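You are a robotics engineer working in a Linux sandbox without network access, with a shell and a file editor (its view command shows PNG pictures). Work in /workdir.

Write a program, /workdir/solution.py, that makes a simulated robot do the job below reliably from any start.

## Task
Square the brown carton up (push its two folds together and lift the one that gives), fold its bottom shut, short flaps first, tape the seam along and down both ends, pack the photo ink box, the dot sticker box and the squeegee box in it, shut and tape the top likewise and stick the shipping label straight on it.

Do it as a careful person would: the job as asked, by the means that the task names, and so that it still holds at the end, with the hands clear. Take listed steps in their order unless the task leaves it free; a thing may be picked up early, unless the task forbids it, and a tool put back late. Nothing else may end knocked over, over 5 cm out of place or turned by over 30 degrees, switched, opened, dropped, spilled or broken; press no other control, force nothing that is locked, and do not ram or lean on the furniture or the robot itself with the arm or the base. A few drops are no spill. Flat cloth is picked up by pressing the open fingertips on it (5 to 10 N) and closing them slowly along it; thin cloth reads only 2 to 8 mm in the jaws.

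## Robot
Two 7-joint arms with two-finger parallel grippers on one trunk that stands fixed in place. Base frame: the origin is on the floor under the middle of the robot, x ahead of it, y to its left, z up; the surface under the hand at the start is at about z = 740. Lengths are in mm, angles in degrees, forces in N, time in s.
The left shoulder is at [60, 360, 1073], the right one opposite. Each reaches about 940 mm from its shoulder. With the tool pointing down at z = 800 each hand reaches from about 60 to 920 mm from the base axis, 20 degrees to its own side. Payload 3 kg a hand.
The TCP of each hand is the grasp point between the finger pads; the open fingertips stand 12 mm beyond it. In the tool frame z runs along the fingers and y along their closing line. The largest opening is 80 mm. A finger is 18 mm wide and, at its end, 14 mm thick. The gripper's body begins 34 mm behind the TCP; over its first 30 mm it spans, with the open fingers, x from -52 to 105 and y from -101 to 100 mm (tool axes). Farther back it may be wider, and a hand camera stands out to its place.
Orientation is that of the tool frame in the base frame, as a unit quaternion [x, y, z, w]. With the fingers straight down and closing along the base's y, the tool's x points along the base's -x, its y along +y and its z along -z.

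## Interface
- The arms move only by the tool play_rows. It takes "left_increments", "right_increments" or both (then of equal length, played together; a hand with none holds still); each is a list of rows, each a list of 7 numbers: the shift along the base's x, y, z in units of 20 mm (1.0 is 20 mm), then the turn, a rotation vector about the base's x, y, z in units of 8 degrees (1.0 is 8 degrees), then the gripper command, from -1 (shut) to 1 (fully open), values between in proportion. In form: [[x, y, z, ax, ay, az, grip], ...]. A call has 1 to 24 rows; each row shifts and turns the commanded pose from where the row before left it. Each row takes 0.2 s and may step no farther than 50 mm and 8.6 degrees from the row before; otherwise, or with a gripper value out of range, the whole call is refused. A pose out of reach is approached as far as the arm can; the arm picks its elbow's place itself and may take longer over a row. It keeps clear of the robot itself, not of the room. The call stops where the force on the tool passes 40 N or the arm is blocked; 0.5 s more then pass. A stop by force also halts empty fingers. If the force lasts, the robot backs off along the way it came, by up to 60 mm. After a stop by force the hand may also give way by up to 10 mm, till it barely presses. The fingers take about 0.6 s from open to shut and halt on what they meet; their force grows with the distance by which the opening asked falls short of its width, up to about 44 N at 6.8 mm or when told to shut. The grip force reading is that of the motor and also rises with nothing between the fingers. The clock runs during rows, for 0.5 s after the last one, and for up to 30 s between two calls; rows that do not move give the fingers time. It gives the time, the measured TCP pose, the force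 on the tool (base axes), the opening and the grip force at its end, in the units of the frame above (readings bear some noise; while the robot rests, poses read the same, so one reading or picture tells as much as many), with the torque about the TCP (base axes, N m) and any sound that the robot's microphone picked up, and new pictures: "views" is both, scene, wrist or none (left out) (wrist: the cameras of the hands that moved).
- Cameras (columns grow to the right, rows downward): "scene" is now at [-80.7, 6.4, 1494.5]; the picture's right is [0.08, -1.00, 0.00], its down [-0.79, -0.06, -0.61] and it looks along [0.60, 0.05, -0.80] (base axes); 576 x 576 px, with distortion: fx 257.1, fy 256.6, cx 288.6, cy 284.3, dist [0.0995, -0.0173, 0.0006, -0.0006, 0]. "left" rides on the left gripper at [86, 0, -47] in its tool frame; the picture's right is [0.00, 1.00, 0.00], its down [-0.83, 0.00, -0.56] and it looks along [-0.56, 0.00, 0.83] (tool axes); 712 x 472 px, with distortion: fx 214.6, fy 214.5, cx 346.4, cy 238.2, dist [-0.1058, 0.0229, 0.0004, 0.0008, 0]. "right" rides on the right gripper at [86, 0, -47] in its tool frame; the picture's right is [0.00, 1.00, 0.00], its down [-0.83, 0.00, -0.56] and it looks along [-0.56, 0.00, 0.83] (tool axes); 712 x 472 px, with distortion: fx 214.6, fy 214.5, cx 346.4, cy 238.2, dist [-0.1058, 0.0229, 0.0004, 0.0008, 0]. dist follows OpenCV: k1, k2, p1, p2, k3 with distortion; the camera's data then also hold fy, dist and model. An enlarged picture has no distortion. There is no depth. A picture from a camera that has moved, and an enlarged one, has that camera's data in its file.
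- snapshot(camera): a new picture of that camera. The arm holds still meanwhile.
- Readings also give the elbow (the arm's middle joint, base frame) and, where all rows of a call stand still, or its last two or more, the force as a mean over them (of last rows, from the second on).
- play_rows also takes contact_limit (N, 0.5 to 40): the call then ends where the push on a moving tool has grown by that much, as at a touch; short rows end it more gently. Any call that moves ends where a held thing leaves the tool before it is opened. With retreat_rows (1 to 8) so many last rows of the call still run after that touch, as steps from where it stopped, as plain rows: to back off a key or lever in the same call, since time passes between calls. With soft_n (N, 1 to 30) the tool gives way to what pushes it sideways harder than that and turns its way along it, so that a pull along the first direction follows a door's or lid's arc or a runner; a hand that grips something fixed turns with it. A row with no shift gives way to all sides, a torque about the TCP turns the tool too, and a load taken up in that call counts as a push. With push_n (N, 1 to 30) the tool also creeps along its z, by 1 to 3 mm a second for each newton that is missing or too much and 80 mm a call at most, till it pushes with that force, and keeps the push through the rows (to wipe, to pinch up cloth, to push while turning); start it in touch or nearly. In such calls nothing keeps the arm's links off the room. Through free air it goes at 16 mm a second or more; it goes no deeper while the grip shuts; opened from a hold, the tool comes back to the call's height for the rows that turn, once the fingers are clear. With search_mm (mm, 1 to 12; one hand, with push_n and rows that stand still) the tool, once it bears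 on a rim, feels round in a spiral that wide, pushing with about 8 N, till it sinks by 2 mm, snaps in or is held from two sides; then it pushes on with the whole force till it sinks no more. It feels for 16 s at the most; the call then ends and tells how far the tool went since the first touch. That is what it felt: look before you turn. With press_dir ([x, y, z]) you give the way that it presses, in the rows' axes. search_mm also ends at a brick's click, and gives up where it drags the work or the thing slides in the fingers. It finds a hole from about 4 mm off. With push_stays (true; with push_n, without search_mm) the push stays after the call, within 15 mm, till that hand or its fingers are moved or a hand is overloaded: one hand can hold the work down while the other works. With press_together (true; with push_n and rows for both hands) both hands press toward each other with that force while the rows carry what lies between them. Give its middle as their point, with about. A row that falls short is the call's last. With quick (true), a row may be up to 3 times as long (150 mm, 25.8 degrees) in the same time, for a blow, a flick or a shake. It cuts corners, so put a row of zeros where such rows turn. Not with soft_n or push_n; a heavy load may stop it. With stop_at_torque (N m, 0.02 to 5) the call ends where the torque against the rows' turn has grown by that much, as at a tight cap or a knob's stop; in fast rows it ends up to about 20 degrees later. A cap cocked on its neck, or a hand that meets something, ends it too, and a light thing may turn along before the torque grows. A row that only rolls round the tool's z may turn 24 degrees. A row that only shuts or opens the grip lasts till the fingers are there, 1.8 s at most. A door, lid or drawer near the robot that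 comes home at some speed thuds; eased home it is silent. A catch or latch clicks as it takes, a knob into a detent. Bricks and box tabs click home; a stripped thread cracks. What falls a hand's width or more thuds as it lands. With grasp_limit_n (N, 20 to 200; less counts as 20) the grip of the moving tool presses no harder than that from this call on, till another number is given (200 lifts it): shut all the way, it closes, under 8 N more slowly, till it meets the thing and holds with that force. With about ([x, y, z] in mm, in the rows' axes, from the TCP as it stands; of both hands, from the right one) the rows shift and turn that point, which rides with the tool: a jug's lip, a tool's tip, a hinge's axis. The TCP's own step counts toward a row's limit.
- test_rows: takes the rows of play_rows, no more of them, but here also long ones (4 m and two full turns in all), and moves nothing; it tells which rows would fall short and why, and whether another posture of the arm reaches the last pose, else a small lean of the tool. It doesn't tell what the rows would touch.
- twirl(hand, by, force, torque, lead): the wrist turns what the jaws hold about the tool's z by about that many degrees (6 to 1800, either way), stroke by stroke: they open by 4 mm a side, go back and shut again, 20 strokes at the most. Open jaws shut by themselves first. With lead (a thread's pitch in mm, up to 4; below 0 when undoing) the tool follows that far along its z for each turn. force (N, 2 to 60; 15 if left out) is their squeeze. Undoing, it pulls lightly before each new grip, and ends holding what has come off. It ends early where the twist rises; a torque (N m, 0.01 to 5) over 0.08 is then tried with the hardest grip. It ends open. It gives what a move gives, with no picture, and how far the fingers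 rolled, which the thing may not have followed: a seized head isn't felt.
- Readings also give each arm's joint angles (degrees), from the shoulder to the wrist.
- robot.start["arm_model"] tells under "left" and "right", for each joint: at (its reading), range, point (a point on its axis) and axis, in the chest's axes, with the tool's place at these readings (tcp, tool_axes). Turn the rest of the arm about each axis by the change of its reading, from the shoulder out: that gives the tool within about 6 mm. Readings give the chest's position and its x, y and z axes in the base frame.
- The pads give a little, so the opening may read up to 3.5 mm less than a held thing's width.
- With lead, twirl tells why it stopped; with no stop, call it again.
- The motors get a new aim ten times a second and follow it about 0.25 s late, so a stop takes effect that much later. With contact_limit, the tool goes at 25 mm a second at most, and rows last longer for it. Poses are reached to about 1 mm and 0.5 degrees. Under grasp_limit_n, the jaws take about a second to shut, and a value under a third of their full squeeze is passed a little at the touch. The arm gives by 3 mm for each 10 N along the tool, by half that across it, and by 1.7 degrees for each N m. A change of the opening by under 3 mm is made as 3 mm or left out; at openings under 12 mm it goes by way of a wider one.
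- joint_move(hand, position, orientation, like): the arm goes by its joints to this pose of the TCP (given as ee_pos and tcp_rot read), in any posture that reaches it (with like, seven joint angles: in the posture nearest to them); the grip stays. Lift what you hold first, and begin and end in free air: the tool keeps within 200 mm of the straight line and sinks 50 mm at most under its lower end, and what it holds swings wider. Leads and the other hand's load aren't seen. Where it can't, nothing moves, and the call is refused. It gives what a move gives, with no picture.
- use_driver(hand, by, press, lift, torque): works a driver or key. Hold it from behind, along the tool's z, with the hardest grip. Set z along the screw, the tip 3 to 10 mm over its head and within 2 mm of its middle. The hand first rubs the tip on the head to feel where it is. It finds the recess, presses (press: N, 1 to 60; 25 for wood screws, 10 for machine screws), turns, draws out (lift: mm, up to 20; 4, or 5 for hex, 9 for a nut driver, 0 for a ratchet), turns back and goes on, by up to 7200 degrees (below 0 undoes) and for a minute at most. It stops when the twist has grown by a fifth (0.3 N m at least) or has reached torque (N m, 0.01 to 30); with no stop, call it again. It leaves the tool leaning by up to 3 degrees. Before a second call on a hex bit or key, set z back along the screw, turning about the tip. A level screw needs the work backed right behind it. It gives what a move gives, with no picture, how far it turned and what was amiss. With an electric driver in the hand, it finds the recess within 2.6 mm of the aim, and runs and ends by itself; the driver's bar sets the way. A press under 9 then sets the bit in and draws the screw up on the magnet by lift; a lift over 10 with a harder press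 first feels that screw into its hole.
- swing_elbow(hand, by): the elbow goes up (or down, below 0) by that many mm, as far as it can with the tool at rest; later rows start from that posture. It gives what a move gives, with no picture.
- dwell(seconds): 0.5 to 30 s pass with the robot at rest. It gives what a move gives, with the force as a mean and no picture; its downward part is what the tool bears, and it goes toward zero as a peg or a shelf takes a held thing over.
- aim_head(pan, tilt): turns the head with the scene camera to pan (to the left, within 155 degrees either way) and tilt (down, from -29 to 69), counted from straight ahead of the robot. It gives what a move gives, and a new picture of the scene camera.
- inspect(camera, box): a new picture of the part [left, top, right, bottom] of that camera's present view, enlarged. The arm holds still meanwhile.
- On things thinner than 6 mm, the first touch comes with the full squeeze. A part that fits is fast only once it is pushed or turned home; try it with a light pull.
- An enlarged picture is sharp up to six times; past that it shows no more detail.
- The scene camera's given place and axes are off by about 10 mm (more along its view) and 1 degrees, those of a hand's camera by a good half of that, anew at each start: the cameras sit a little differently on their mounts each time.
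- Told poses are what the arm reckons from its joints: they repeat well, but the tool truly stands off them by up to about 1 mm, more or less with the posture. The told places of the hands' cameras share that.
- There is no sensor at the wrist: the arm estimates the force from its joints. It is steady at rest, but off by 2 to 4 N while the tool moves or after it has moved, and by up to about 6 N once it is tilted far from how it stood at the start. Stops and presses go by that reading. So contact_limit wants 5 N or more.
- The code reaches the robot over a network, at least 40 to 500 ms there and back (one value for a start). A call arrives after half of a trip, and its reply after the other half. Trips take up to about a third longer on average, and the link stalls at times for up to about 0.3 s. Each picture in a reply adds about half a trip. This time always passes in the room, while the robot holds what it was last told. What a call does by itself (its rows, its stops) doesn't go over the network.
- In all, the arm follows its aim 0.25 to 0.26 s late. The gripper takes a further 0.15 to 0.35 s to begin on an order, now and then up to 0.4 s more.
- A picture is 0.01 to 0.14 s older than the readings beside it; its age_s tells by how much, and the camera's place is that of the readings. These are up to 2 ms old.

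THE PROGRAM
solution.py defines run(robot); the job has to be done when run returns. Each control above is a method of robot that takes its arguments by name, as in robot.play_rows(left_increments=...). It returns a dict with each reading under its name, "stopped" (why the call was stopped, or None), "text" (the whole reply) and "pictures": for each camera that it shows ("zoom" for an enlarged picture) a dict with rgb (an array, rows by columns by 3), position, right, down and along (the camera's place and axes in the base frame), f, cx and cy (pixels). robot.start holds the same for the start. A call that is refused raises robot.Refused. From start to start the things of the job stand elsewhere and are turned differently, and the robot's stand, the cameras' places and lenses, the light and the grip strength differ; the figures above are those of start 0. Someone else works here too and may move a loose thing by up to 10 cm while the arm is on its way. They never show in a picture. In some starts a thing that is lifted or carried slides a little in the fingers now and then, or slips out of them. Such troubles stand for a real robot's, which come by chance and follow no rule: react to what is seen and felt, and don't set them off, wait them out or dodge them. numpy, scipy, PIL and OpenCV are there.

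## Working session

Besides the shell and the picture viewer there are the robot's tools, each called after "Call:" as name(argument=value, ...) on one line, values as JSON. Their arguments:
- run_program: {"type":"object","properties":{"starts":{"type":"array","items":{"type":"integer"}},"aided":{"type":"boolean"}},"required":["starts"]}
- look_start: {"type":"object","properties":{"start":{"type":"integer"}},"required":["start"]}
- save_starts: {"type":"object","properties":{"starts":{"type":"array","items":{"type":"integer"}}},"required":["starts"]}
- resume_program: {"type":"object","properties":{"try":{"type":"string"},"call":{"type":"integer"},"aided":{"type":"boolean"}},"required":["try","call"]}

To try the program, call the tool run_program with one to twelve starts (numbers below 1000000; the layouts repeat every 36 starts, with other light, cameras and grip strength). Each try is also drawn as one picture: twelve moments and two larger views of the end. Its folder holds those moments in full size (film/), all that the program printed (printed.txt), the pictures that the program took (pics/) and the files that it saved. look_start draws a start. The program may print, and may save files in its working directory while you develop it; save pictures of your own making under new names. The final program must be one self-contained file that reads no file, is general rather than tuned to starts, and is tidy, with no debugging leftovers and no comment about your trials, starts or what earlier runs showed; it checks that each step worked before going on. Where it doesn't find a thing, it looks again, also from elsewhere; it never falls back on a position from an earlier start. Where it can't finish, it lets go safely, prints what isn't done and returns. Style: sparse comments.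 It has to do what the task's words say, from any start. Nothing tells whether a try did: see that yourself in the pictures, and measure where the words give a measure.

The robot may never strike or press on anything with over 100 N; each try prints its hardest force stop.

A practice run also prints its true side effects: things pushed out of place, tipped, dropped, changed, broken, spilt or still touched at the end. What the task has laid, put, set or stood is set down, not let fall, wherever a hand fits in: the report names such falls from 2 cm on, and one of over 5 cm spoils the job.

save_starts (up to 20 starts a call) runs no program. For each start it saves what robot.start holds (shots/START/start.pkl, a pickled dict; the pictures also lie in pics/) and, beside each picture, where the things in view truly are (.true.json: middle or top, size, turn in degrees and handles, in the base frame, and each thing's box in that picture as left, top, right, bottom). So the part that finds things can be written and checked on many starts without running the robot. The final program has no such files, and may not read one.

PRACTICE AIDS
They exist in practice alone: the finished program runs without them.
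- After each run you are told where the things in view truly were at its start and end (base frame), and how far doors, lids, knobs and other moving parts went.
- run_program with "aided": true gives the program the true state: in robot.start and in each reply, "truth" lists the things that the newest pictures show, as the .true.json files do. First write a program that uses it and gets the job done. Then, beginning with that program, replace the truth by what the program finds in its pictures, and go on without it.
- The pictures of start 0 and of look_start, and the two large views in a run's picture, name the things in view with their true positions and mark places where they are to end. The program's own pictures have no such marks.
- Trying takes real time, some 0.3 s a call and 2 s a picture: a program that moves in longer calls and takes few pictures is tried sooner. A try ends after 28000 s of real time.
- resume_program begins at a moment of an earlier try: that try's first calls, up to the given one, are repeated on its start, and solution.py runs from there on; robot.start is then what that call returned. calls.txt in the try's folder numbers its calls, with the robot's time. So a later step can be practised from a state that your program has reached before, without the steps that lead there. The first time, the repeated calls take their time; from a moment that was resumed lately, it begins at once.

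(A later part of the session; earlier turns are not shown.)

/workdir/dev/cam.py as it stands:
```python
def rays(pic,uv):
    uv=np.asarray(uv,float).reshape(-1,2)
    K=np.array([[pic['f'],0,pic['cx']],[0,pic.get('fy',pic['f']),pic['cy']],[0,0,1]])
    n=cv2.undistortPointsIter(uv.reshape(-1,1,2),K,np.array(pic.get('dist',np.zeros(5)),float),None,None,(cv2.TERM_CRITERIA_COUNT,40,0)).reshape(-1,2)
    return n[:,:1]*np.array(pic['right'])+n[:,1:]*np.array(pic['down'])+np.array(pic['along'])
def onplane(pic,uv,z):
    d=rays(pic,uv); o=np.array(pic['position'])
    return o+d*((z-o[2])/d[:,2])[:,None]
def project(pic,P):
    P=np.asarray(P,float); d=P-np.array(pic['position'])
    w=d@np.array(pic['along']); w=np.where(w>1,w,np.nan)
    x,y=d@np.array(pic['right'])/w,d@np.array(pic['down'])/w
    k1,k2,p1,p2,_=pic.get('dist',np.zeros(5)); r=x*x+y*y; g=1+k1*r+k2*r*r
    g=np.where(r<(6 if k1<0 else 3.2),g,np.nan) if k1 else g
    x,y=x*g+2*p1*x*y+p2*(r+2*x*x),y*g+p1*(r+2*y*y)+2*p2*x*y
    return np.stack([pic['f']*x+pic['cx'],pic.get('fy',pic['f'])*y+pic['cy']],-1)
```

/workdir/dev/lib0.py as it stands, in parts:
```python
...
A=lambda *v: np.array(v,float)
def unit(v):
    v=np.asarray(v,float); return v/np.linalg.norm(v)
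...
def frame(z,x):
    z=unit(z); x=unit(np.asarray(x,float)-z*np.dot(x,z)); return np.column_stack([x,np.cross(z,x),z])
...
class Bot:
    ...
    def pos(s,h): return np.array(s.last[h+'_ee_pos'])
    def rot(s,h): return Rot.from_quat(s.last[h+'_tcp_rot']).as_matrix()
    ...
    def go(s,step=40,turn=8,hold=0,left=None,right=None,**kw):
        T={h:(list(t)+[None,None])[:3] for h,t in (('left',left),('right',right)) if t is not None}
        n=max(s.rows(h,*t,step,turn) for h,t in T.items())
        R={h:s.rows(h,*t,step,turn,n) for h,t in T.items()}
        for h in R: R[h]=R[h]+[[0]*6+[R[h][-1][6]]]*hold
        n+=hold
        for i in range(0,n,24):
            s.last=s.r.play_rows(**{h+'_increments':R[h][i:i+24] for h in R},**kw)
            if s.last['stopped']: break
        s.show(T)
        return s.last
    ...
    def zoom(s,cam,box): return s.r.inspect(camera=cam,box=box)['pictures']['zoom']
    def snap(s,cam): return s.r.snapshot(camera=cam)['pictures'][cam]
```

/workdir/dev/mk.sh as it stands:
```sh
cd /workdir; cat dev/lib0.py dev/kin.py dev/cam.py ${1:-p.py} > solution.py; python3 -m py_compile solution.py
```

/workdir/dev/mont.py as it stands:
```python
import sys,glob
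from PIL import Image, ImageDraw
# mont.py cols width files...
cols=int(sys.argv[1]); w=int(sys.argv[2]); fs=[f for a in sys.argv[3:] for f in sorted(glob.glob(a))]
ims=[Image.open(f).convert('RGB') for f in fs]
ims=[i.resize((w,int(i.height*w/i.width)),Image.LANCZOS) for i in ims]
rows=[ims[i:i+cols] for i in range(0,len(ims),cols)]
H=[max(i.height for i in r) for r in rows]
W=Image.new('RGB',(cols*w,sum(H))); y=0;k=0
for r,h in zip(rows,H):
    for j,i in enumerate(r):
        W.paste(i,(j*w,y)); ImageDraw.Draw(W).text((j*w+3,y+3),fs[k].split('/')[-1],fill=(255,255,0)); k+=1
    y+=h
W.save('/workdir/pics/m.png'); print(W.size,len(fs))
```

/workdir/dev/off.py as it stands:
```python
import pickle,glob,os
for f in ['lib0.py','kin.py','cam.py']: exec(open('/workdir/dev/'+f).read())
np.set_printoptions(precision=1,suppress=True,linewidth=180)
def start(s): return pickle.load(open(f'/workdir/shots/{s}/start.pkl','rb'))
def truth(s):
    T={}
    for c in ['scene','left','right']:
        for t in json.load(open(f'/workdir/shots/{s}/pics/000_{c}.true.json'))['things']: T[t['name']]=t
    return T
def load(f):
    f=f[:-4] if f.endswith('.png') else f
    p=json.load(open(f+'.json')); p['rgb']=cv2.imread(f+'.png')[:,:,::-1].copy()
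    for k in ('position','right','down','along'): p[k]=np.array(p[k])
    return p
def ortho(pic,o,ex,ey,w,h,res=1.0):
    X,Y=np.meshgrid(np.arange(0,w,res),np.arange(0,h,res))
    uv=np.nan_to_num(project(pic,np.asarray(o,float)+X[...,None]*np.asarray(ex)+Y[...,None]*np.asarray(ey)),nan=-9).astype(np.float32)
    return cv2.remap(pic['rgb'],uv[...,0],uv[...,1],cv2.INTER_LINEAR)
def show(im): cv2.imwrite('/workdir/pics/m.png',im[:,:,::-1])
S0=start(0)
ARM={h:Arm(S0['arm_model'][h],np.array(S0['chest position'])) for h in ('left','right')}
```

```bash
cd /workdir; python3 dev/mont.py 3 660 'runs/006_start0/pics/*zoom.png'
```

```text
(1980, 1540) 7
```

View /workdir/pics/m.png

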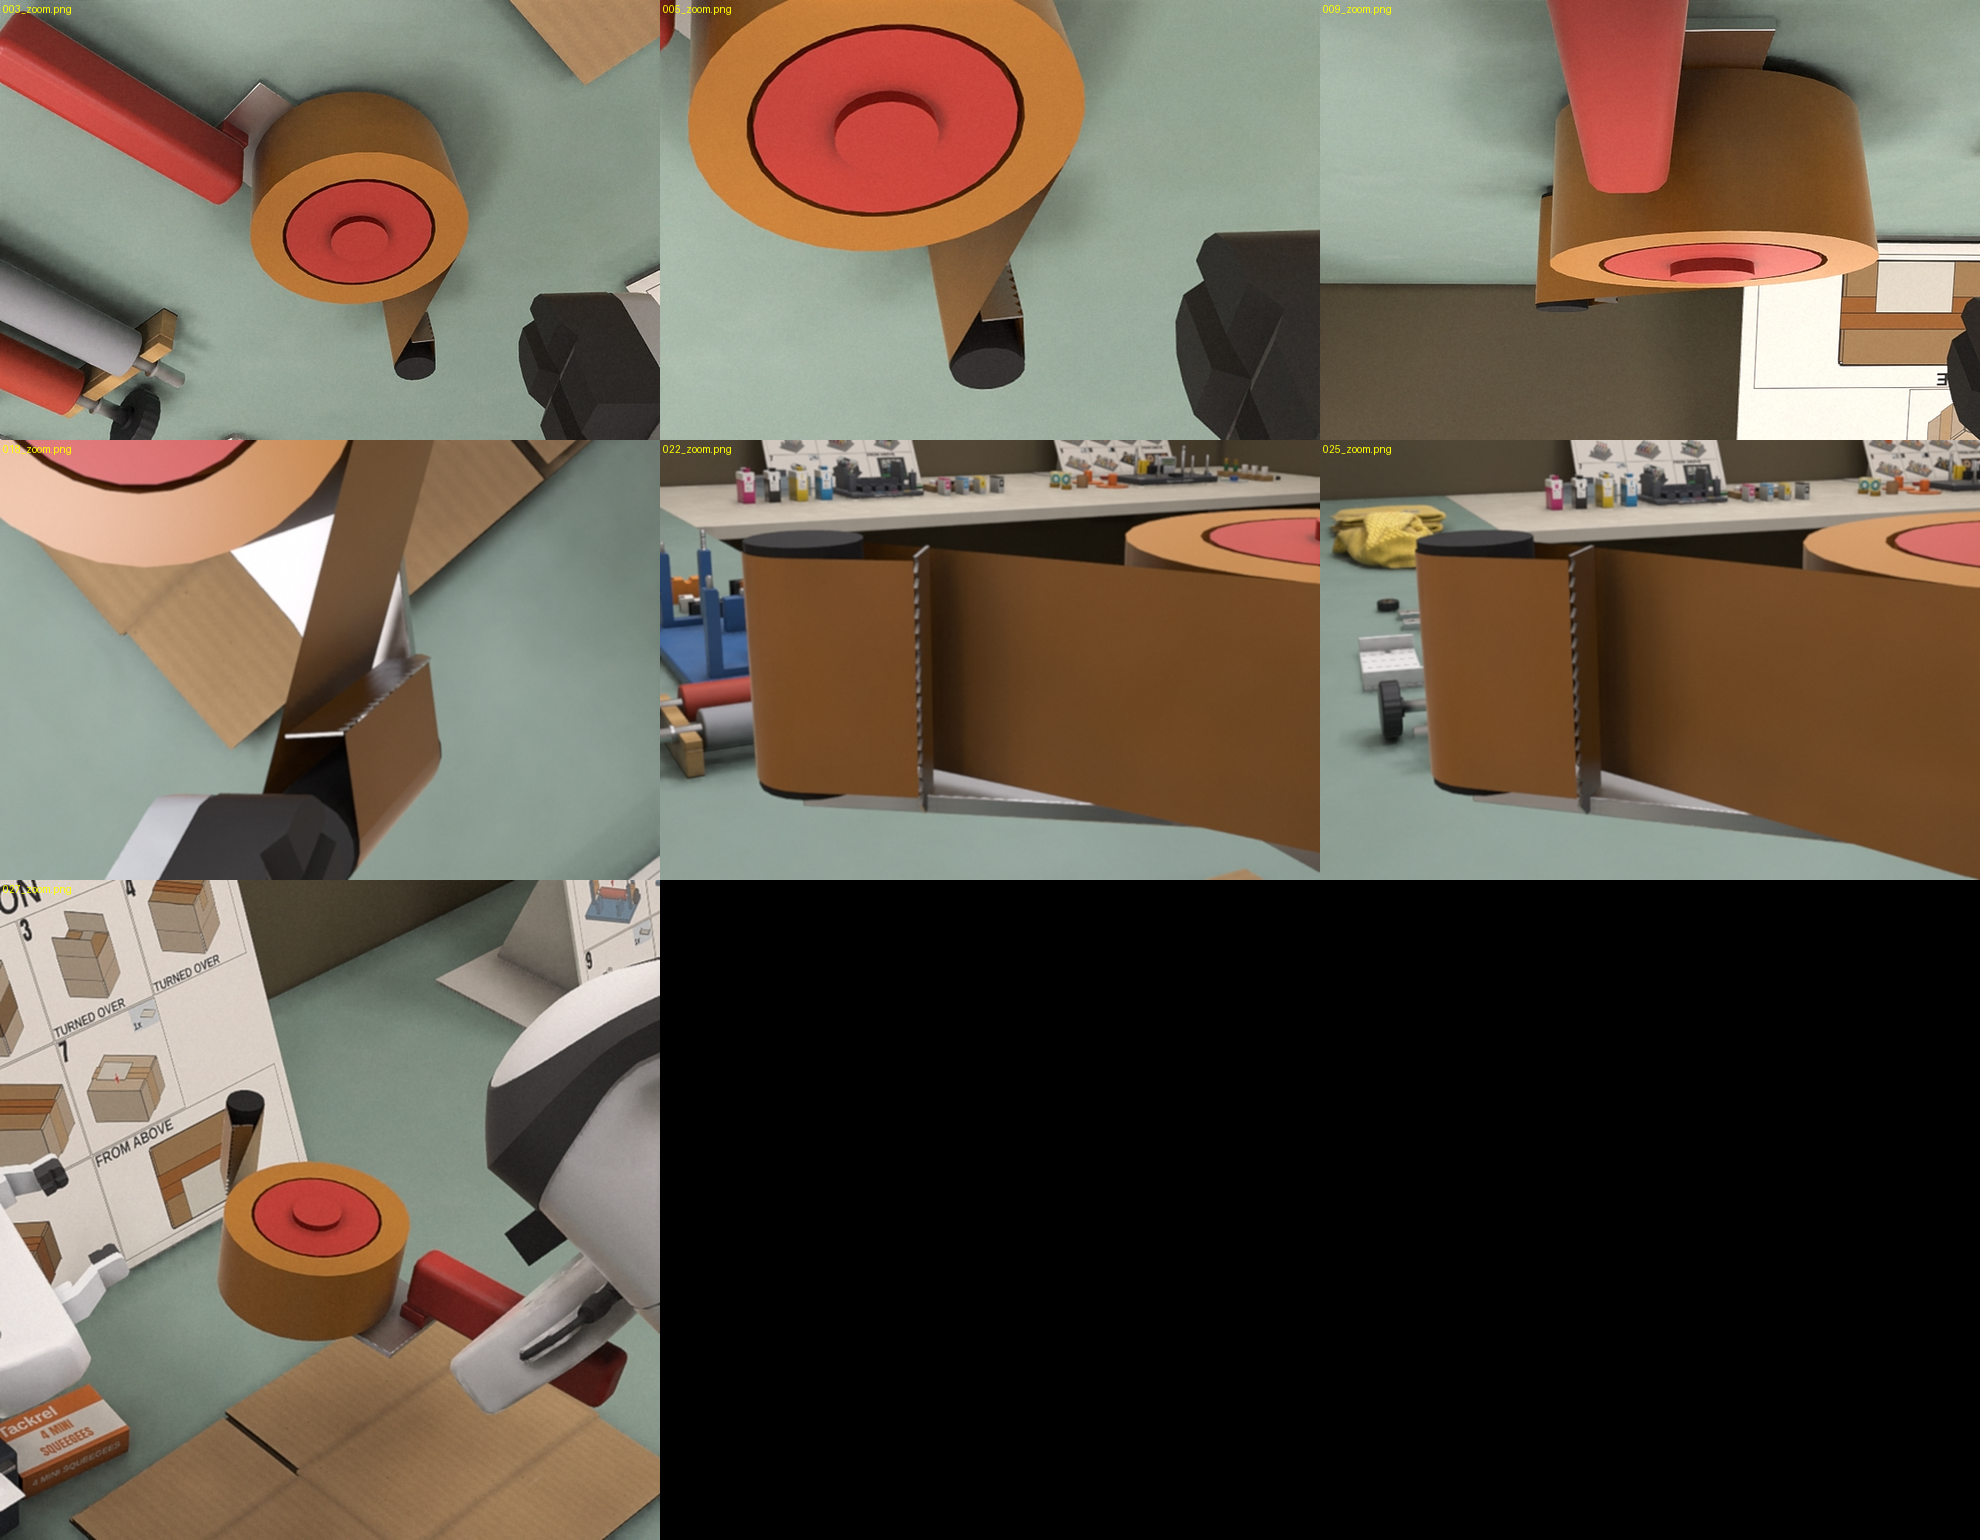

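```bash
cd /workdir; python3 - <<'E'
exec(open('/workdir/dev/off.py').read())
d=A(np.cos(np.radians(50)),np.sin(np.radians(50)),0); n=A(-d[1],d[0],0)
out=[]
for f,z in [('006_start0/pics/003_zoom',795),('005_start0/pics/007_zoom',795),('006_start0/pics/003_zoom',742)]:
    p=load('runs/'+f)
    o=A(827,-422,z)-80*d+110*n
    im=ortho(p,o,d,-n,340,150,0.25).copy()
    for x in range(-80,261,20):
        cv2.line(im,((x+80)*4,0),((x+80)*4,600),(255,255,0),1); cv2.putText(im,str(x),((x+80)*4+2,12),0,0.5,(255,255,0))
    for y in range(-40,111,20):
        cv2.line(im,(0,(110-y)*4),(1360,(110-y)*4),(255,255,0),1); cv2.putText(im,str(y),(2,(110-y)*4-2),0,0.5,(255,255,0))
    out.append(im)
show(np.vstack(out))
E
```

```text
(no output)
```

View /workdir/pics/m.png

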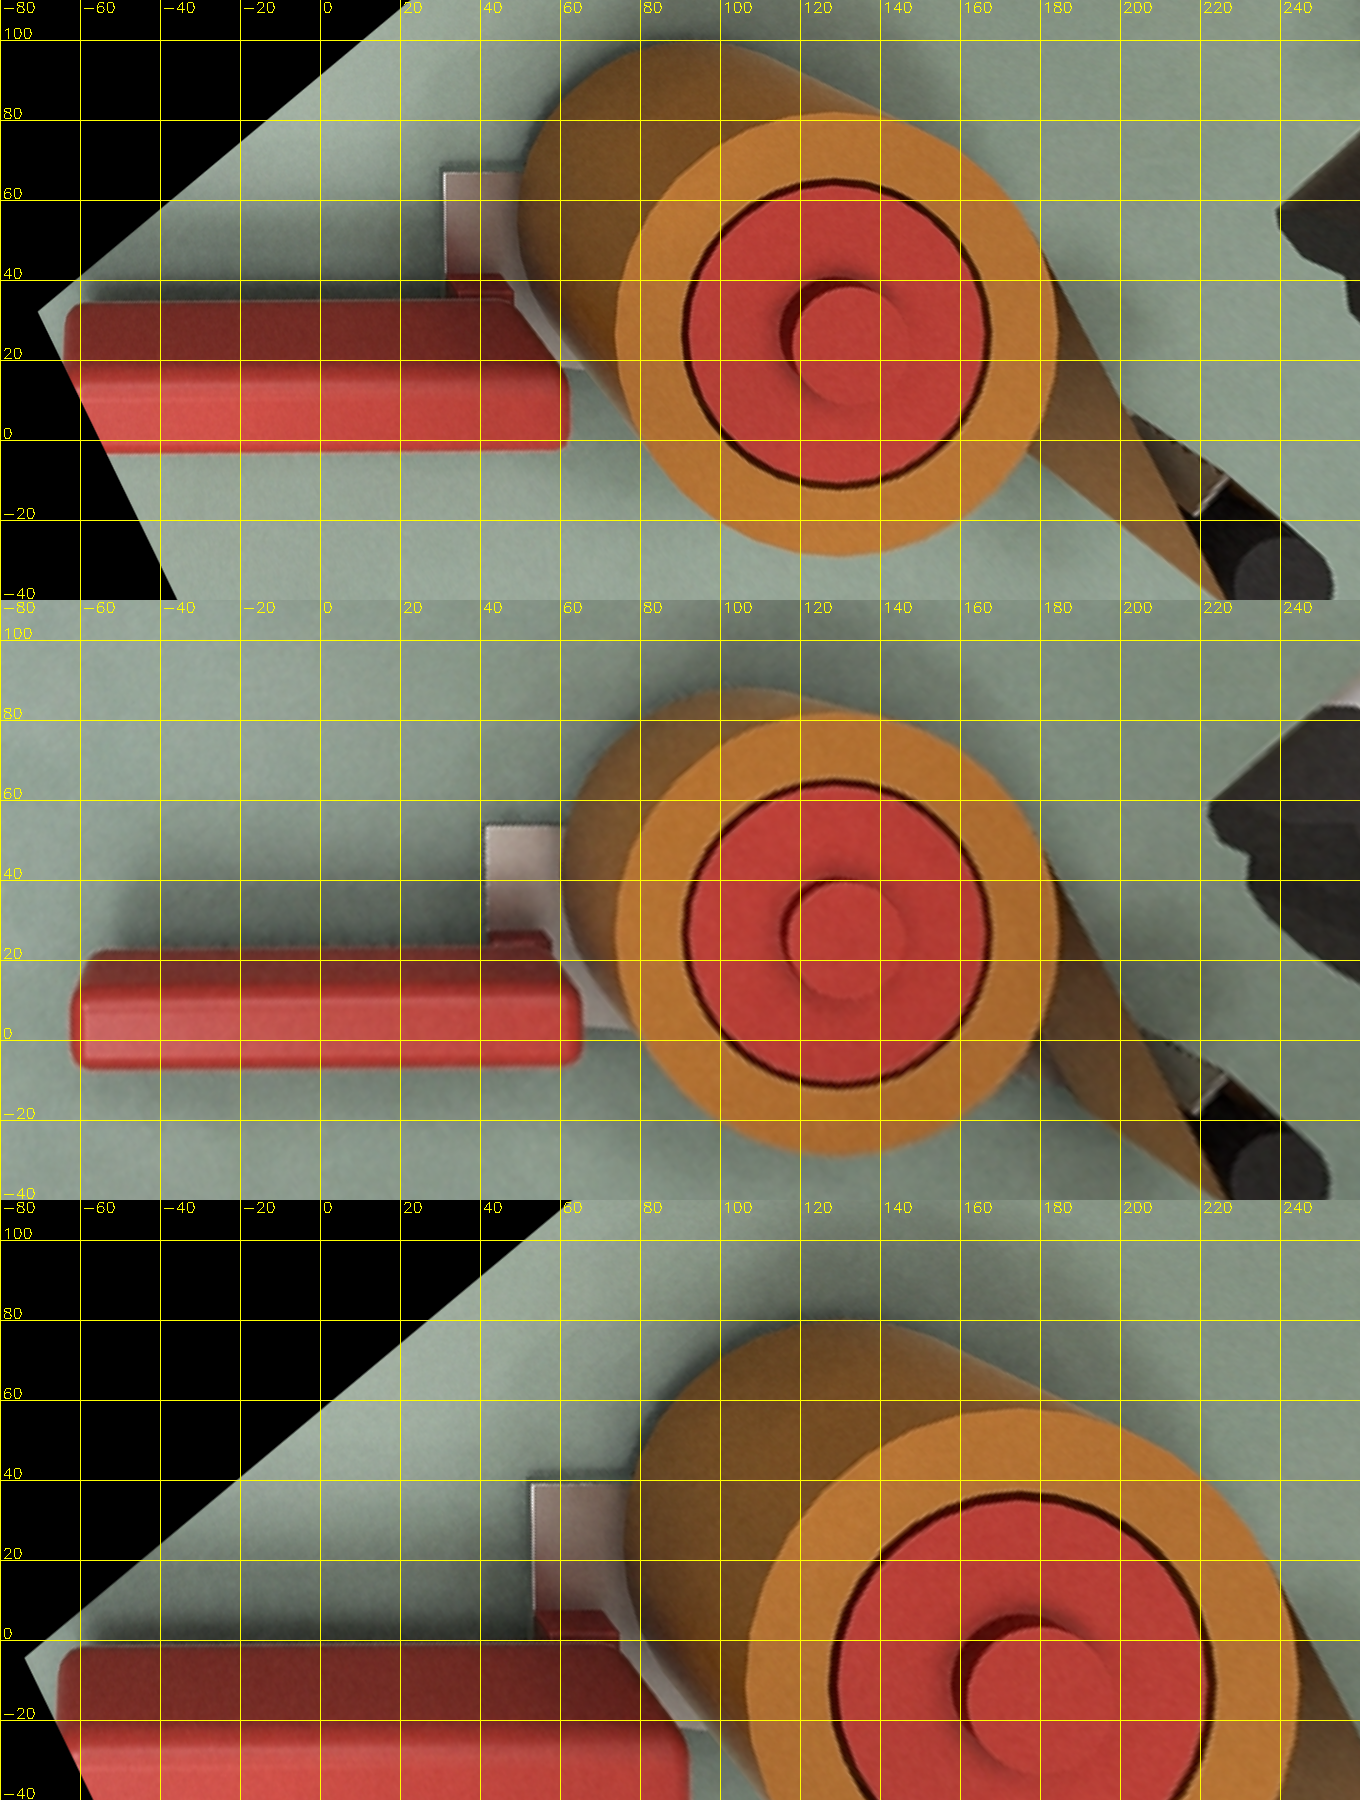

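View /workdir/runs/006_start0/film.png

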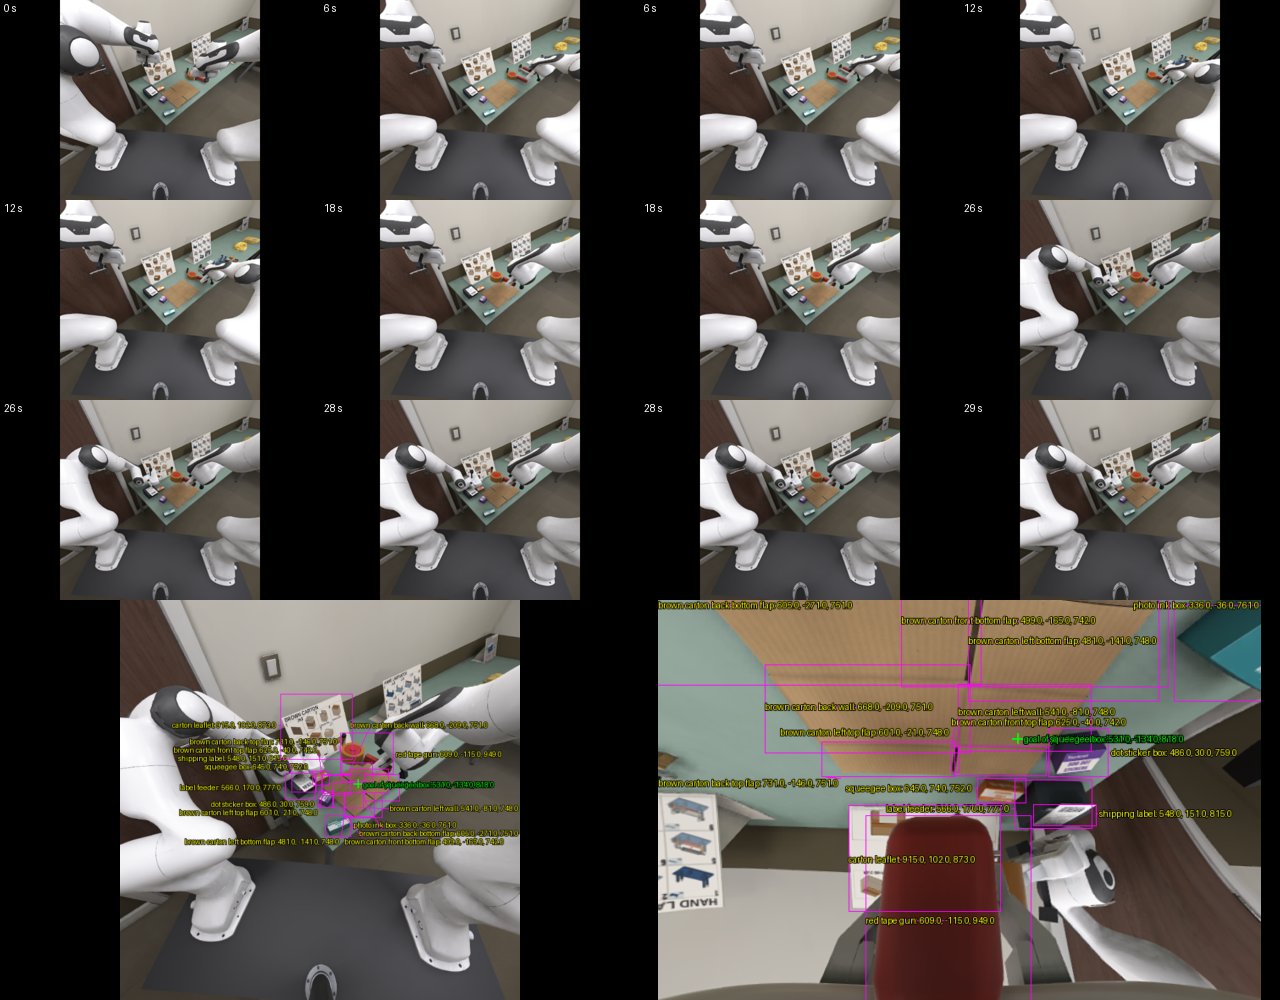

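```bash
cd /workdir; cat >> dev/cam.py <<'E'
def zoomat(b,cam,P,half):
    pic=b.snap(cam); u,v=project(pic,P); h,w=pic['rgb'].shape[:2]
    hv=half*h/w
    u=np.clip(u,half,w-half); v=np.clip(v,hv,h-hv)
    return b.zoom(cam,[int(u-half),int(v-hv),int(u+half),int(v+hv)])
E
cat > p.py <<'E'
def run(robot):
    b=Bot(robot)
    b.go(left=([431,368,1150],))
    b.last=robot.aim_head(pan=-15,tilt=25)
    cam=b.last['pictures']['scene']['position']
    P=A(520,-200,1150)
    d=unit(P+A(0,0,40)-cam)
    L=[]
    up=unit(A(0,0,1)-d*d[2]); s=np.cross(up,d)
    for z,x,g in [(-up,-d,80),(-up,s,80),(-up,d,0),(-up,-s,0)]:
        R=frame(z,x)
        r=robot.joint_move(hand='right',position=list(P),orientation=list(Rot.from_matrix(R).as_quat()))
        b.last=r
        b.go(right=(None,None,g),hold=3)
        zoomat(b,'scene',P+up*70,70)
        L.append([list(b.pos('right')),b.rot('right').tolist()])
    json.dump(L,open('L.json','w'))
E
sh dev/mk.sh
```

```text
(no output)
```

Call:
run_program(starts=[1])

```text
start 1: the program ran to its end; ended at 32 s after 18 calls; force stops 0; side effects: none; picture: runs/007_start1/film.png
truly, at the start (base frame, mm): brown carton middle [562.0, -244.0, 742.0], turned -45.0 degrees; photo ink box middle [346.0, -192.0, 761.0], turned -134.0 degrees; brown carton inside top [531.0, -275.0, 818.0], turned -45.0 degrees; dot sticker box middle [436.0, -50.0, 759.0], turned -100.0 degrees; squeegee box middle [716.0, -85.0, 752.0], turned 94.0 degrees; shipping label middle [548.0, 11.0, 815.0], turned -45.0 degrees; label feeder middle [566.0, 29.0, 777.0], turned -45.0 degrees; brown carton back bottom flap middle [605.0, -413.0, 751.0], turned to 0.0 degrees (shut 90.0, open 0.0); brown carton front bottom flap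 middle [499.0, -307.0, 742.0], turned to 0.0 degrees (shut 90.0, open 0.0); brown carton left bottom flap middle [481.0, -283.0, 748.0], turned to 0.0 degrees (shut 90.0, open 0.0); brown carton left top flap middle [601.0, -163.0, 748.0], turned to 0.0 degrees (shut 90.0, open 0.0); brown carton back wall middle [668.0, -350.0, 751.0], turned to 178.0 degrees (shut 90.0, open 0.0); brown carton front top flap middle [625.0, -181.0, 742.0], turned to 0.0 degrees (shut 90.0, open 0.0); light switch rocker middle [872.0, 165.0, 1193.0], turned to 7.0 degrees (shut -7.0, open 7.0); brown carton left wall middle [541.0, -223.0, 748.0], turned to 2.0 degrees (shut 90.0, open 0.0); carton leaflet middle [915.0, -40.0, 873.0], turned -45.0 degrees
truly, at the end (base frame, mm): brown carton middle [562.0, -244.0, 742.0], turned -45.0 degrees; photo ink box middle [346.0, -192.0, 761.0], turned -134.0 degrees; brown carton inside top [531.0, -275.0, 818.0], turned -45.0 degrees; dot sticker box middle [436.0, -50.0, 759.0], turned -100.0 degrees; squeegee box middle [716.0, -85.0, 752.0], turned 94.0 degrees; shipping label middle [548.0, 11.0, 815.0], turned -45.0 degrees; door lever middle [609.0, 483.0, 1021.0], turned to -0.0 degrees (shut 0.0, open 40.0); door middle [404.0, 687.0, 999.0], turned to 0.0 degrees (shut 0.0, open 100.0); brown carton left wall middle [541.0, -223.0, 748.0], turned to 2.0 degrees (shut 90.0, open 0.0); brown carton left top flap middle [601.0, -163.0, 748.0], turned to 0.0 degrees (shut 90.0, open 0.0); brown carton left bottom flap middle [481.0, -283.0, 748.0], turned to 0.0 degrees (shut 90.0, open 0.0); brown carton front top flap middle [625.0, -181.0, 742.0], turned to 0.0 degrees (shut 90.0, open 0.0); brown carton front bottom flap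 middle [499.0, -307.0, 742.0], turned to 0.0 degrees (shut 90.0, open 0.0); label feeder middle [566.0, 29.0, 777.0], turned -45.0 degrees
truly, parts that move: brown carton back bottom flap turns from 90 (shut) to 0 (open) degrees: 0 at the start, 0 to 0 on the way, 0 at the end; brown carton front bottom flap turns from 90 (shut) to 0 (open) degrees: 0 at the start, 0 to 0 on the way, 0 at the end; brown carton left bottom flap turns from 90 (shut) to 0 (open) degrees: 0 at the start, 0 to 0 on the way, 0 at the end; brown carton left top flap turns from 90 (shut) to 0 (open) degrees: 0 at the start, 0 to 0 on the way, 0 at the end; brown carton back wall turns from 90 (shut) to 0 (open) degrees: 178 at the start, 178 to 178 on the way, 178 at the end; brown carton front top flap turns from 90 (shut) to 0 (open) degrees: 0 at the start, 0 to 0 on the way, 0 at the end; light switch rocker turns from -7 (shut) to 7 (open) degrees: 7 at the start, 7 to 7 on the way, 7 at the end; brown carton left wall turns from 90 (shut) to 0 (open) degrees: 2 at the start, 2 to 2 on the way, 2 at the end
t3.7 l [431.5, 367.6, 1149.2] F[1.8, 2.7, -2.6] w79.9 
t9.4 r [520.2, -200.1, 1150.3] F[-0.4, 1.6, 0.0] w79.9 
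t15.7 r [519.6, -200.0, 1150.0] F[-0.9, 2.4, -0.4] w79.9 
t25.5 r [519.9, -200.1, 1150.0] F[-1.4, 1.0, -0.7] w0.0 
t31.0 r [519.7, -200.3, 1150.1] F[-1.7, 0.8, 0.1] w0.0
```

```bash
cd /workdir; python3 - <<'E'
exec(open('/workdir/dev/off.py').read())
L=json.load(open('runs/007_start1/L.json'))
fs=sorted(glob.glob('runs/007_start1/pics/*zoom.png'))
out=[]
for i,(f,(P,R)) in enumerate(zip(fs,L)):
    p=load(f); P=np.array(P); R=np.array(R)
    ex=R[:,1] if i%2==0 else R[:,0]
    im=ortho(p,P-ex*130-R[:,2]*210,ex,R[:,2],260,240,1/3).copy()
    for x in range(-120,121,20):
        cv2.line(im,((x+130)*3,0),((x+130)*3,800),(255,255,0),1); cv2.putText(im,str(x),((x+130)*3+2,12),0,0.4,(255,255,0))
    for y in range(-200,21,20):
        cv2.line(im,(0,(y+210)*3),(1360,(y+210)*3),(255,255,0),1); cv2.putText(im,str(y),(2,(y+210)*3-2),0,0.4,(255,255,0))
    out.append(im)
show(np.vstack([np.hstack(out[:2]),np.hstack(out[2:])]))
E
```

```text
(no output)
```

View /workdir/pics/m.png

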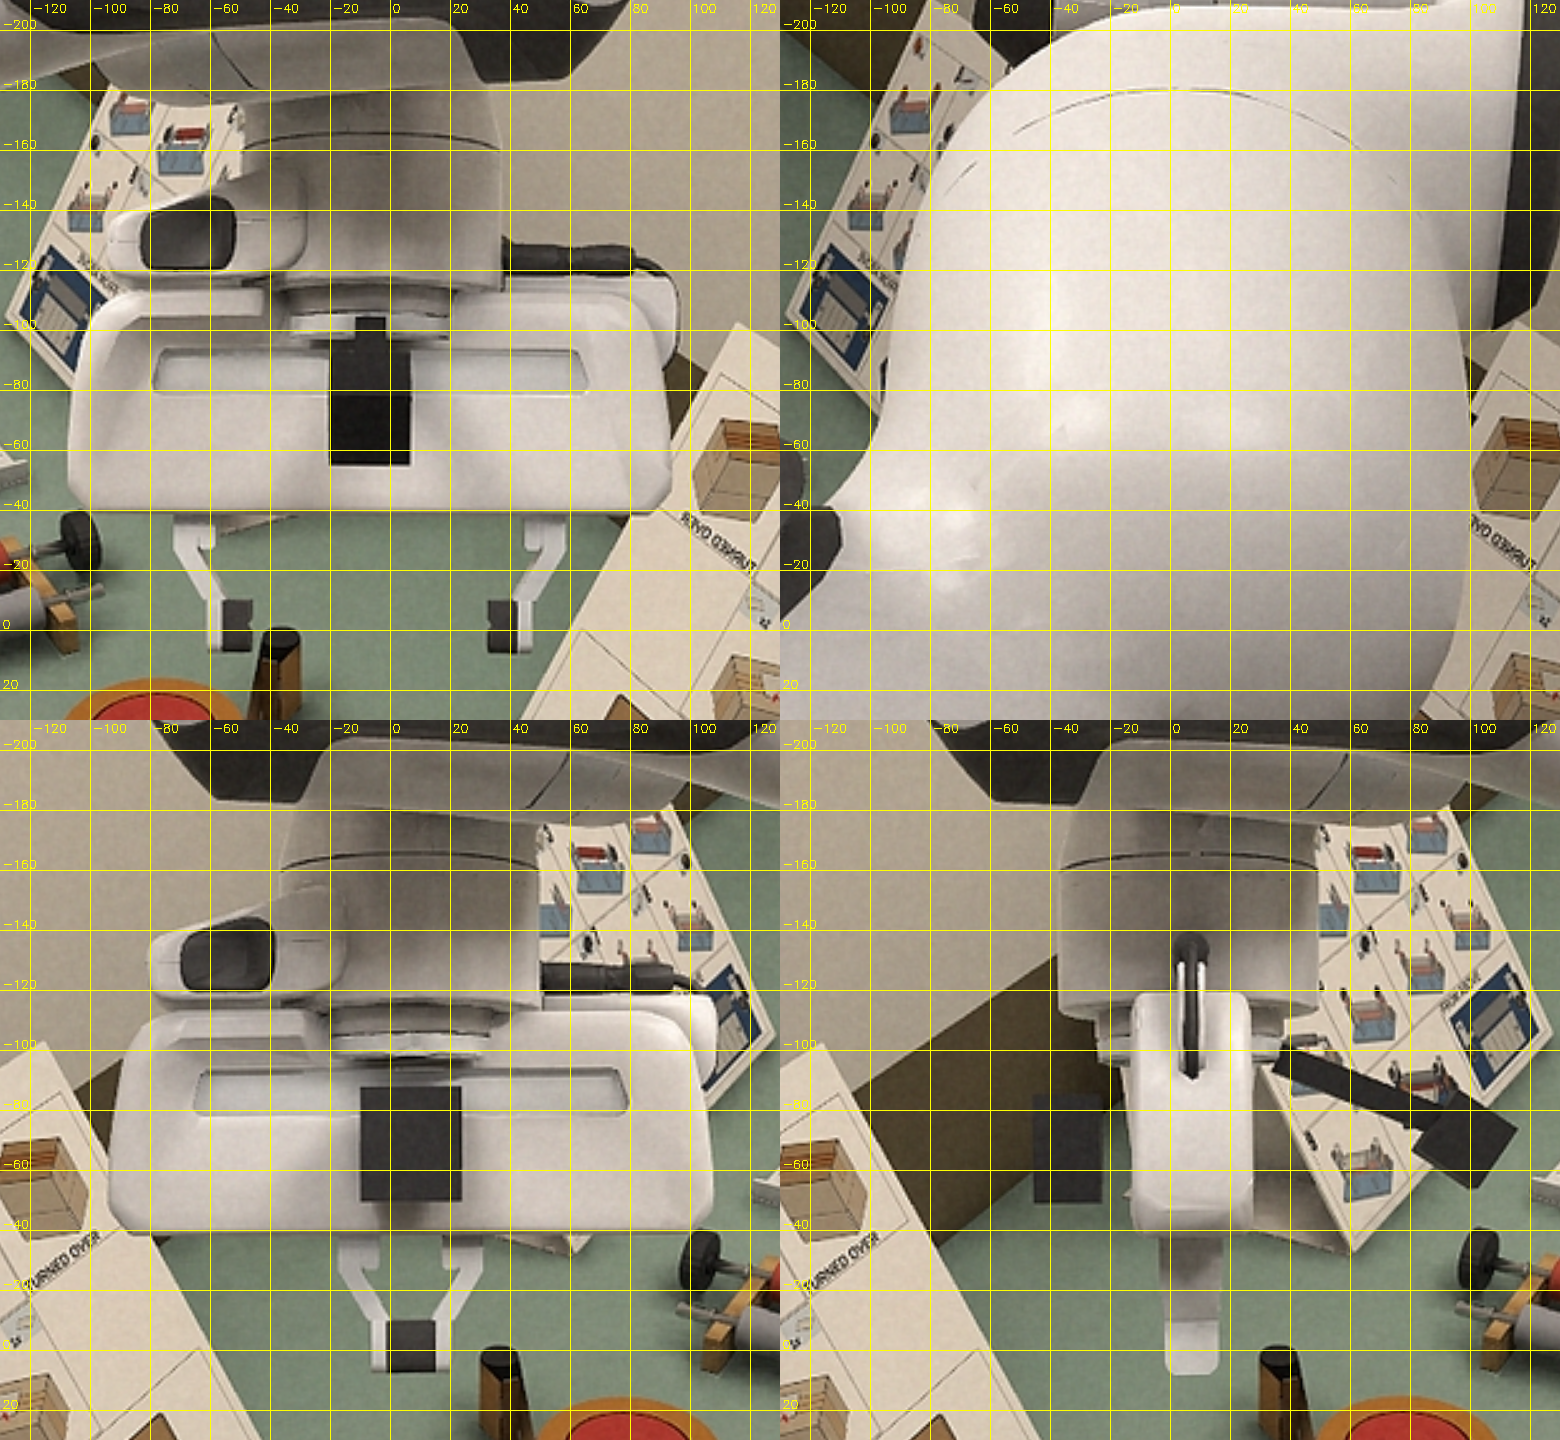

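```bash
cd /workdir; cat >> dev/cam.py <<'E'
Z=A(0,0,1)
def things(r): 
    t=r['truth']; t=t['things'] if isinstance(t,dict) else t
    return {x['name']:x for x in t}
def state(b,tag='',P=None,half=70):
    r=b.r.snapshot(camera='scene'); T=things(r)
    if P is not None:
        u,v=project(r['pictures']['scene'],P)
        b.zoom('scene',[int(u-half),int(v-half),int(u+half),int(v+half)])
    c=T.get('brown carton',{})
    print(tag,c.get('centre'),c.get('yaw'),c.get('tilt'),' '.join('%s%d'%(''.join(w[0] for w in n.split()[2:]).replace('b','k',1 if 'back' in n else 0),t['now']) for n,t in sorted(T.items()) if 'brown' in n and 'now' in t))
    return T
def hd(a): return A(np.cos(np.radians(a)),np.sin(np.radians(a)),0)
def lean(toward,t,camera_away=True):
    t=np.radians(t); z=toward*np.sin(t)-Z*np.cos(t)
    x=-toward*np.cos(t)-Z*np.sin(t)
    return frame(z,x if camera_away else -x)
def path(b,left=None,right=None,**kw):
    rows={}
    for h,W in (('left',left),('right',right)):
        if W is None: continue
        p0,R0=b.pos(h),b.rot(h); rows[h]=[]
        for p,R in W:
            rows[h].append(list((p-p0)/20)+list(np.degrees(Rot.from_matrix(R@R0.T).as_rotvec())/8)+[b.grip[h]/40-1]); p0,R0=p,R
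    n=len(next(iter(rows.values())))
    for i in range(0,n,24):
        b.last=b.r.play_rows(**{h+'_increments':rows[h][i:i+24] for h in rows},**kw)
        if b.last['stopped']: break
    b.show()
E
cat > p.py <<'E'
def run(robot):
    b=Bot(robot)
    T=things(robot.start)
    C=A(*T['brown carton']['centre'][:2],740); u=hd(T['brown carton']['yaw']); v=np.cross(Z,u)
    RL,RR=lean(u,15),lean(-u,10)
    b.go(left=(C-u*125+Z*80,RL,50),right=(C+u*280+Z*80,RR,50))
    b.go(left=(C-u*125+Z*22,RL),right=(C+u*280+Z*22,RR),hold=2)
    b.go(left=(C-u*125+Z*5,RL),contact_limit=6)
    b.go(right=(C+u*280+Z*5,RR),contact_limit=6)
    zl,zr=b.pos('left')[2]-740+1.5,b.pos('right')[2]-740+1.5
    b.go(left=(C-u*125+Z*zl,RL),right=(C+u*280+Z*zr,RR),hold=2)
    b.go(left=(C-u*117+Z*zl,RL),hold=2)
    b.go(right=(C+u*255+Z*zr,RR),contact_limit=6)
    state(b,'touch',C+u*75)
    p=b.pos('right'); print((p-C)@u)
    piv=C+u*105+Z*4
    r=(p-piv)@u; 
    for a0,a1 in [(0,15),(15,45),(45,88)]:
        W=[(p+u*(r*np.cos(a)-r-2)+Z*r*np.sin(a),lean(-u,10+np.degrees(a)*0.4)) for a in np.radians(np.arange(a0+2,a1+1,2))]
        path(b,right=W)
        state(b,'a%d'%a1,C+u*75)
    b.go(right=(b.pos('right')+u*120,),step=8,hold=3)
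    state(b,'rel',C+u*75)
    b.last=robot.dwell(seconds=10)
    state(b,'rel',C+u*75)
E
sh dev/mk.sh
```

```text
(no output)
```

Call:
run_program(starts=[1], aided=true)

```text
start 1: the program ran to its end; ended at 46 s after 24 calls; force stops 0; side effects: order left is still touched; picture: runs/008_start1/film.png
truly, at the start (base frame, mm): brown carton middle [562.0, -244.0, 742.0], turned -45.0 degrees; photo ink box middle [346.0, -192.0, 761.0], turned -134.0 degrees; brown carton inside top [531.0, -275.0, 818.0], turned -45.0 degrees; dot sticker box middle [436.0, -50.0, 759.0], turned -100.0 degrees; squeegee box middle [716.0, -85.0, 752.0], turned 94.0 degrees; shipping label middle [548.0, 11.0, 815.0], turned -45.0 degrees; label feeder middle [566.0, 29.0, 777.0], turned -45.0 degrees; brown carton back bottom flap middle [605.0, -413.0, 751.0], turned to 0.0 degrees (shut 90.0, open 0.0); brown carton front bottom flap middle [499.0, -307.0, 742.0], turned to 0.0 degrees (shut 90.0, open 0.0); brown carton left bottom flap middle [481.0, -283.0, 748.0], turned to 0.0 degrees (shut 90.0, open 0.0); brown carton left top flap middle [601.0, -163.0, 748.0], turned to 0.0 degrees (shut 90.0, open 0.0); brown carton back wall middle [668.0, -350.0, 751.0], turned to 178.0 degrees (shut 90.0, open 0.0); brown carton front top flap middle [625.0, -181.0, 742.0], turned to 0.0 degrees (shut 90.0, open 0.0); light switch rocker middle [872.0, 165.0, 1193.0], turned to 7.0 degrees (shut -7.0, open 7.0); brown carton left wall middle [541.0, -223.0, 748.0], turned to 2.0 degrees (shut 90.0, open 0.0); carton leaflet middle [915.0, -40.0, 873.0], turned -45.0 degrees
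truly, at the end (base frame, mm): brown carton middle [560.0, -242.0, 742.0], turned -45.0 degrees; photo ink box middle [346.0, -192.0, 761.0], turned -134.0 degrees; brown carton inside top [528.0, -273.0, 818.0], turned -45.0 degrees; dot sticker box middle [436.0, -50.0, 759.0], turned -100.0 degrees; squeegee box middle [716.0, -85.0, 752.0], turned 94.0 degrees; shipping label middle [548.0, 11.0, 815.0], turned -45.0 degrees; brown carton left wall middle [539.0, -220.0, 748.0], turned to 2.0 degrees (shut 90.0, open 0.0); brown carton left bottom flap middle [478.0, -280.0, 748.0], turned to 0.0 degrees (shut 90.0, open 0.0); brown carton left top flap middle [599.0, -161.0, 748.0], turned to 0.0 degrees (shut 90.0, open 0.0); brown carton front bottom flap middle [497.0, -305.0, 742.0], turned to 0.0 degrees (shut 90.0, open 0.0); brown carton front top flap middle [623.0, -179.0, 742.0], turned to 0.1 degrees (shut 90.0, open 0.0); brown carton right wall middle [687.0, -369.0, 744.0], turned to 2.0 degrees (shut 90.0, open 0.0); brown carton back wall middle [666.0, -348.0, 751.0], turned to 178.0 degrees (shut 90.0, open 0.0); brown carton right bottom flap middle [627.0, -429.0, 744.0], turned to -0.0 degrees (shut 90.0, open 0.0); brown carton right top flap middle [747.0, -309.0, 744.0], turned to -0.0 degrees (shut 90.0, open 0.0); brown carton back bottom flap middle [603.0, -411.0, 751.0], turned to 0.0 degrees (shut 90.0, open 0.0)
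truly, parts that move: brown carton back bottom flap turns from 90 (shut) to 0 (open) degrees: 0 at the start, 0 to 0 on the way, 0 at the end; brown carton front bottom flap turns from 90 (shut) to 0 (open) degrees: 0 at the start, 0 to 0 on the way, 0 at the end; brown carton left bottom flap turns from 90 (shut) to 0 (open) degrees: 0 at the start, 0 to 0 on the way, 0 at the end; brown carton left top flap turns from 90 (shut) to 0 (open) degrees: 0 at the start, 0 to 0 on the way, 0 at the end; brown carton back wall turns from 90 (shut) to 0 (open) degrees: 178 at the start, 178 to 178 on the way, 178 at the end; brown carton front top flap turns from 90 (shut) to 0 (open) degrees: 0 at the start, 0 to 0.1 on the way, 0.1 at the end; light switch rocker turns from -7 (shut) to 7 (open) degrees: 7 at the start, 7 to 7 on the way, 7 at the end; brown carton left wall turns from 90 (shut) to 0 (open) degrees: 2 at the start, 2 to 2 on the way, 2 at the end
t4.2 l [473.3, -156.1, 819.2] F[-0.5, 2.0, 0.3] w50.0 | r [760.1, -442.1, 819.4] F[0.4, -0.2, -0.3] w50.0 
t5.8 l [473.1, -155.8, 761.8] F[0.4, 1.4, -1.4] w50.0 | r [760.2, -442.3, 761.9] F[-0.1, 0.2, 2.1] w50.0 
t7.3 l [473.6, -156.1, 755.2] F[-0.3, 1.9, 0.1] w50.0 stopped in row 1 (left hand): the force on the tool changed by as much as was asked; the commanded pose now lies on the row's line, as far along as the tool got
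t8.9 r [760.4, -442.3, 752.5] F[-0.2, 0.4, 1.1] w50.0 stopped in row 1 (right hand): the force on the tool changed by as much as was asked; the commanded pose now lies on the row's line, as far along as the tool got
t10.3 l [473.5, -156.1, 756.8] F[-0.8, 2.6, -1.1] w50.0 | r [759.3, -441.9, 753.6] F[-0.2, 0.4, 1.2] w50.0 
t11.7 l [479.3, -161.1, 756.9] F[-2.6, 2.9, -1.2] w50.0 
t13.7 r [746.9, -429.4, 754.5] F[0.6, 1.6, 1.3] w50.0 stopped in row 1 (right hand): the force on the tool changed by as much as was asked; the commanded pose now lies on the row's line, as far along as the tool got
touch [558.0, -240.0, 742.0] -45.0 0 kbf0 ktf0 kw178 fbf0 ftf0 lbf0 ltf0 lw2
261.8416410733785
t16.8 l [478.9, -160.3, 757.6] F[-2.4, 1.7, 0.5] w50.0 | r [743.1, -424.3, 792.8] F[-0.2, 1.3, 1.2] w50.0 
a15 [558.0, -240.0, 742.0] -45.0 0 kbf0 ktf0 kw178 fbf0 ftf0 lbf0 ltf0 lw2
t21.6 l [478.9, -160.3, 757.5] F[-2.8, 2.0, 0.8] w50.0 | r [712.7, -395.1, 864.4] F[-1.7, 1.1, 0.1] w50.0 
a45 [558.0, -241.0, 742.0] -45.0 0 kbf0 ktf0 kw178 fbf0 ftf0 lbf0 ltf0 lw2
t27.4 l [479.0, -160.4, 757.2] F[-1.0, 1.8, -1.4] w50.0 | r [640.5, -323.4, 911.3] F[-1.2, 1.0, -0.2] w50.0 
a88 [560.0, -242.0, 742.0] -45.0 0 kbf0 ktf0 kw178 fbf0 ftf0 lbf0 ltf0 lw2
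t32.9 r [724.6, -407.8, 911.7] F[-1.8, 1.0, 0.1] w50.0 
rel [560.0, -242.0, 742.0] -45.0 0 kbf0 ktf0 kw178 fbf0 ftf0 lbf0 ltf0 lw2
rel [560.0, -242.0, 742.0] -45.0 0 kbf0 ktf0 kw178 fbf0 ftf0 lbf0 ltf0 lw2
```

```bash
cd /workdir; cat > dev/z.sh <<'E'
cd /workdir; d=$(ls -d runs/* | tail -1); python3 dev/mont.py ${1:-4} ${2:-400} "$d/pics/${3:-*zoom}.png"
E
sh dev/z.sh 3 480
```

```text
(1440, 960) 6
```

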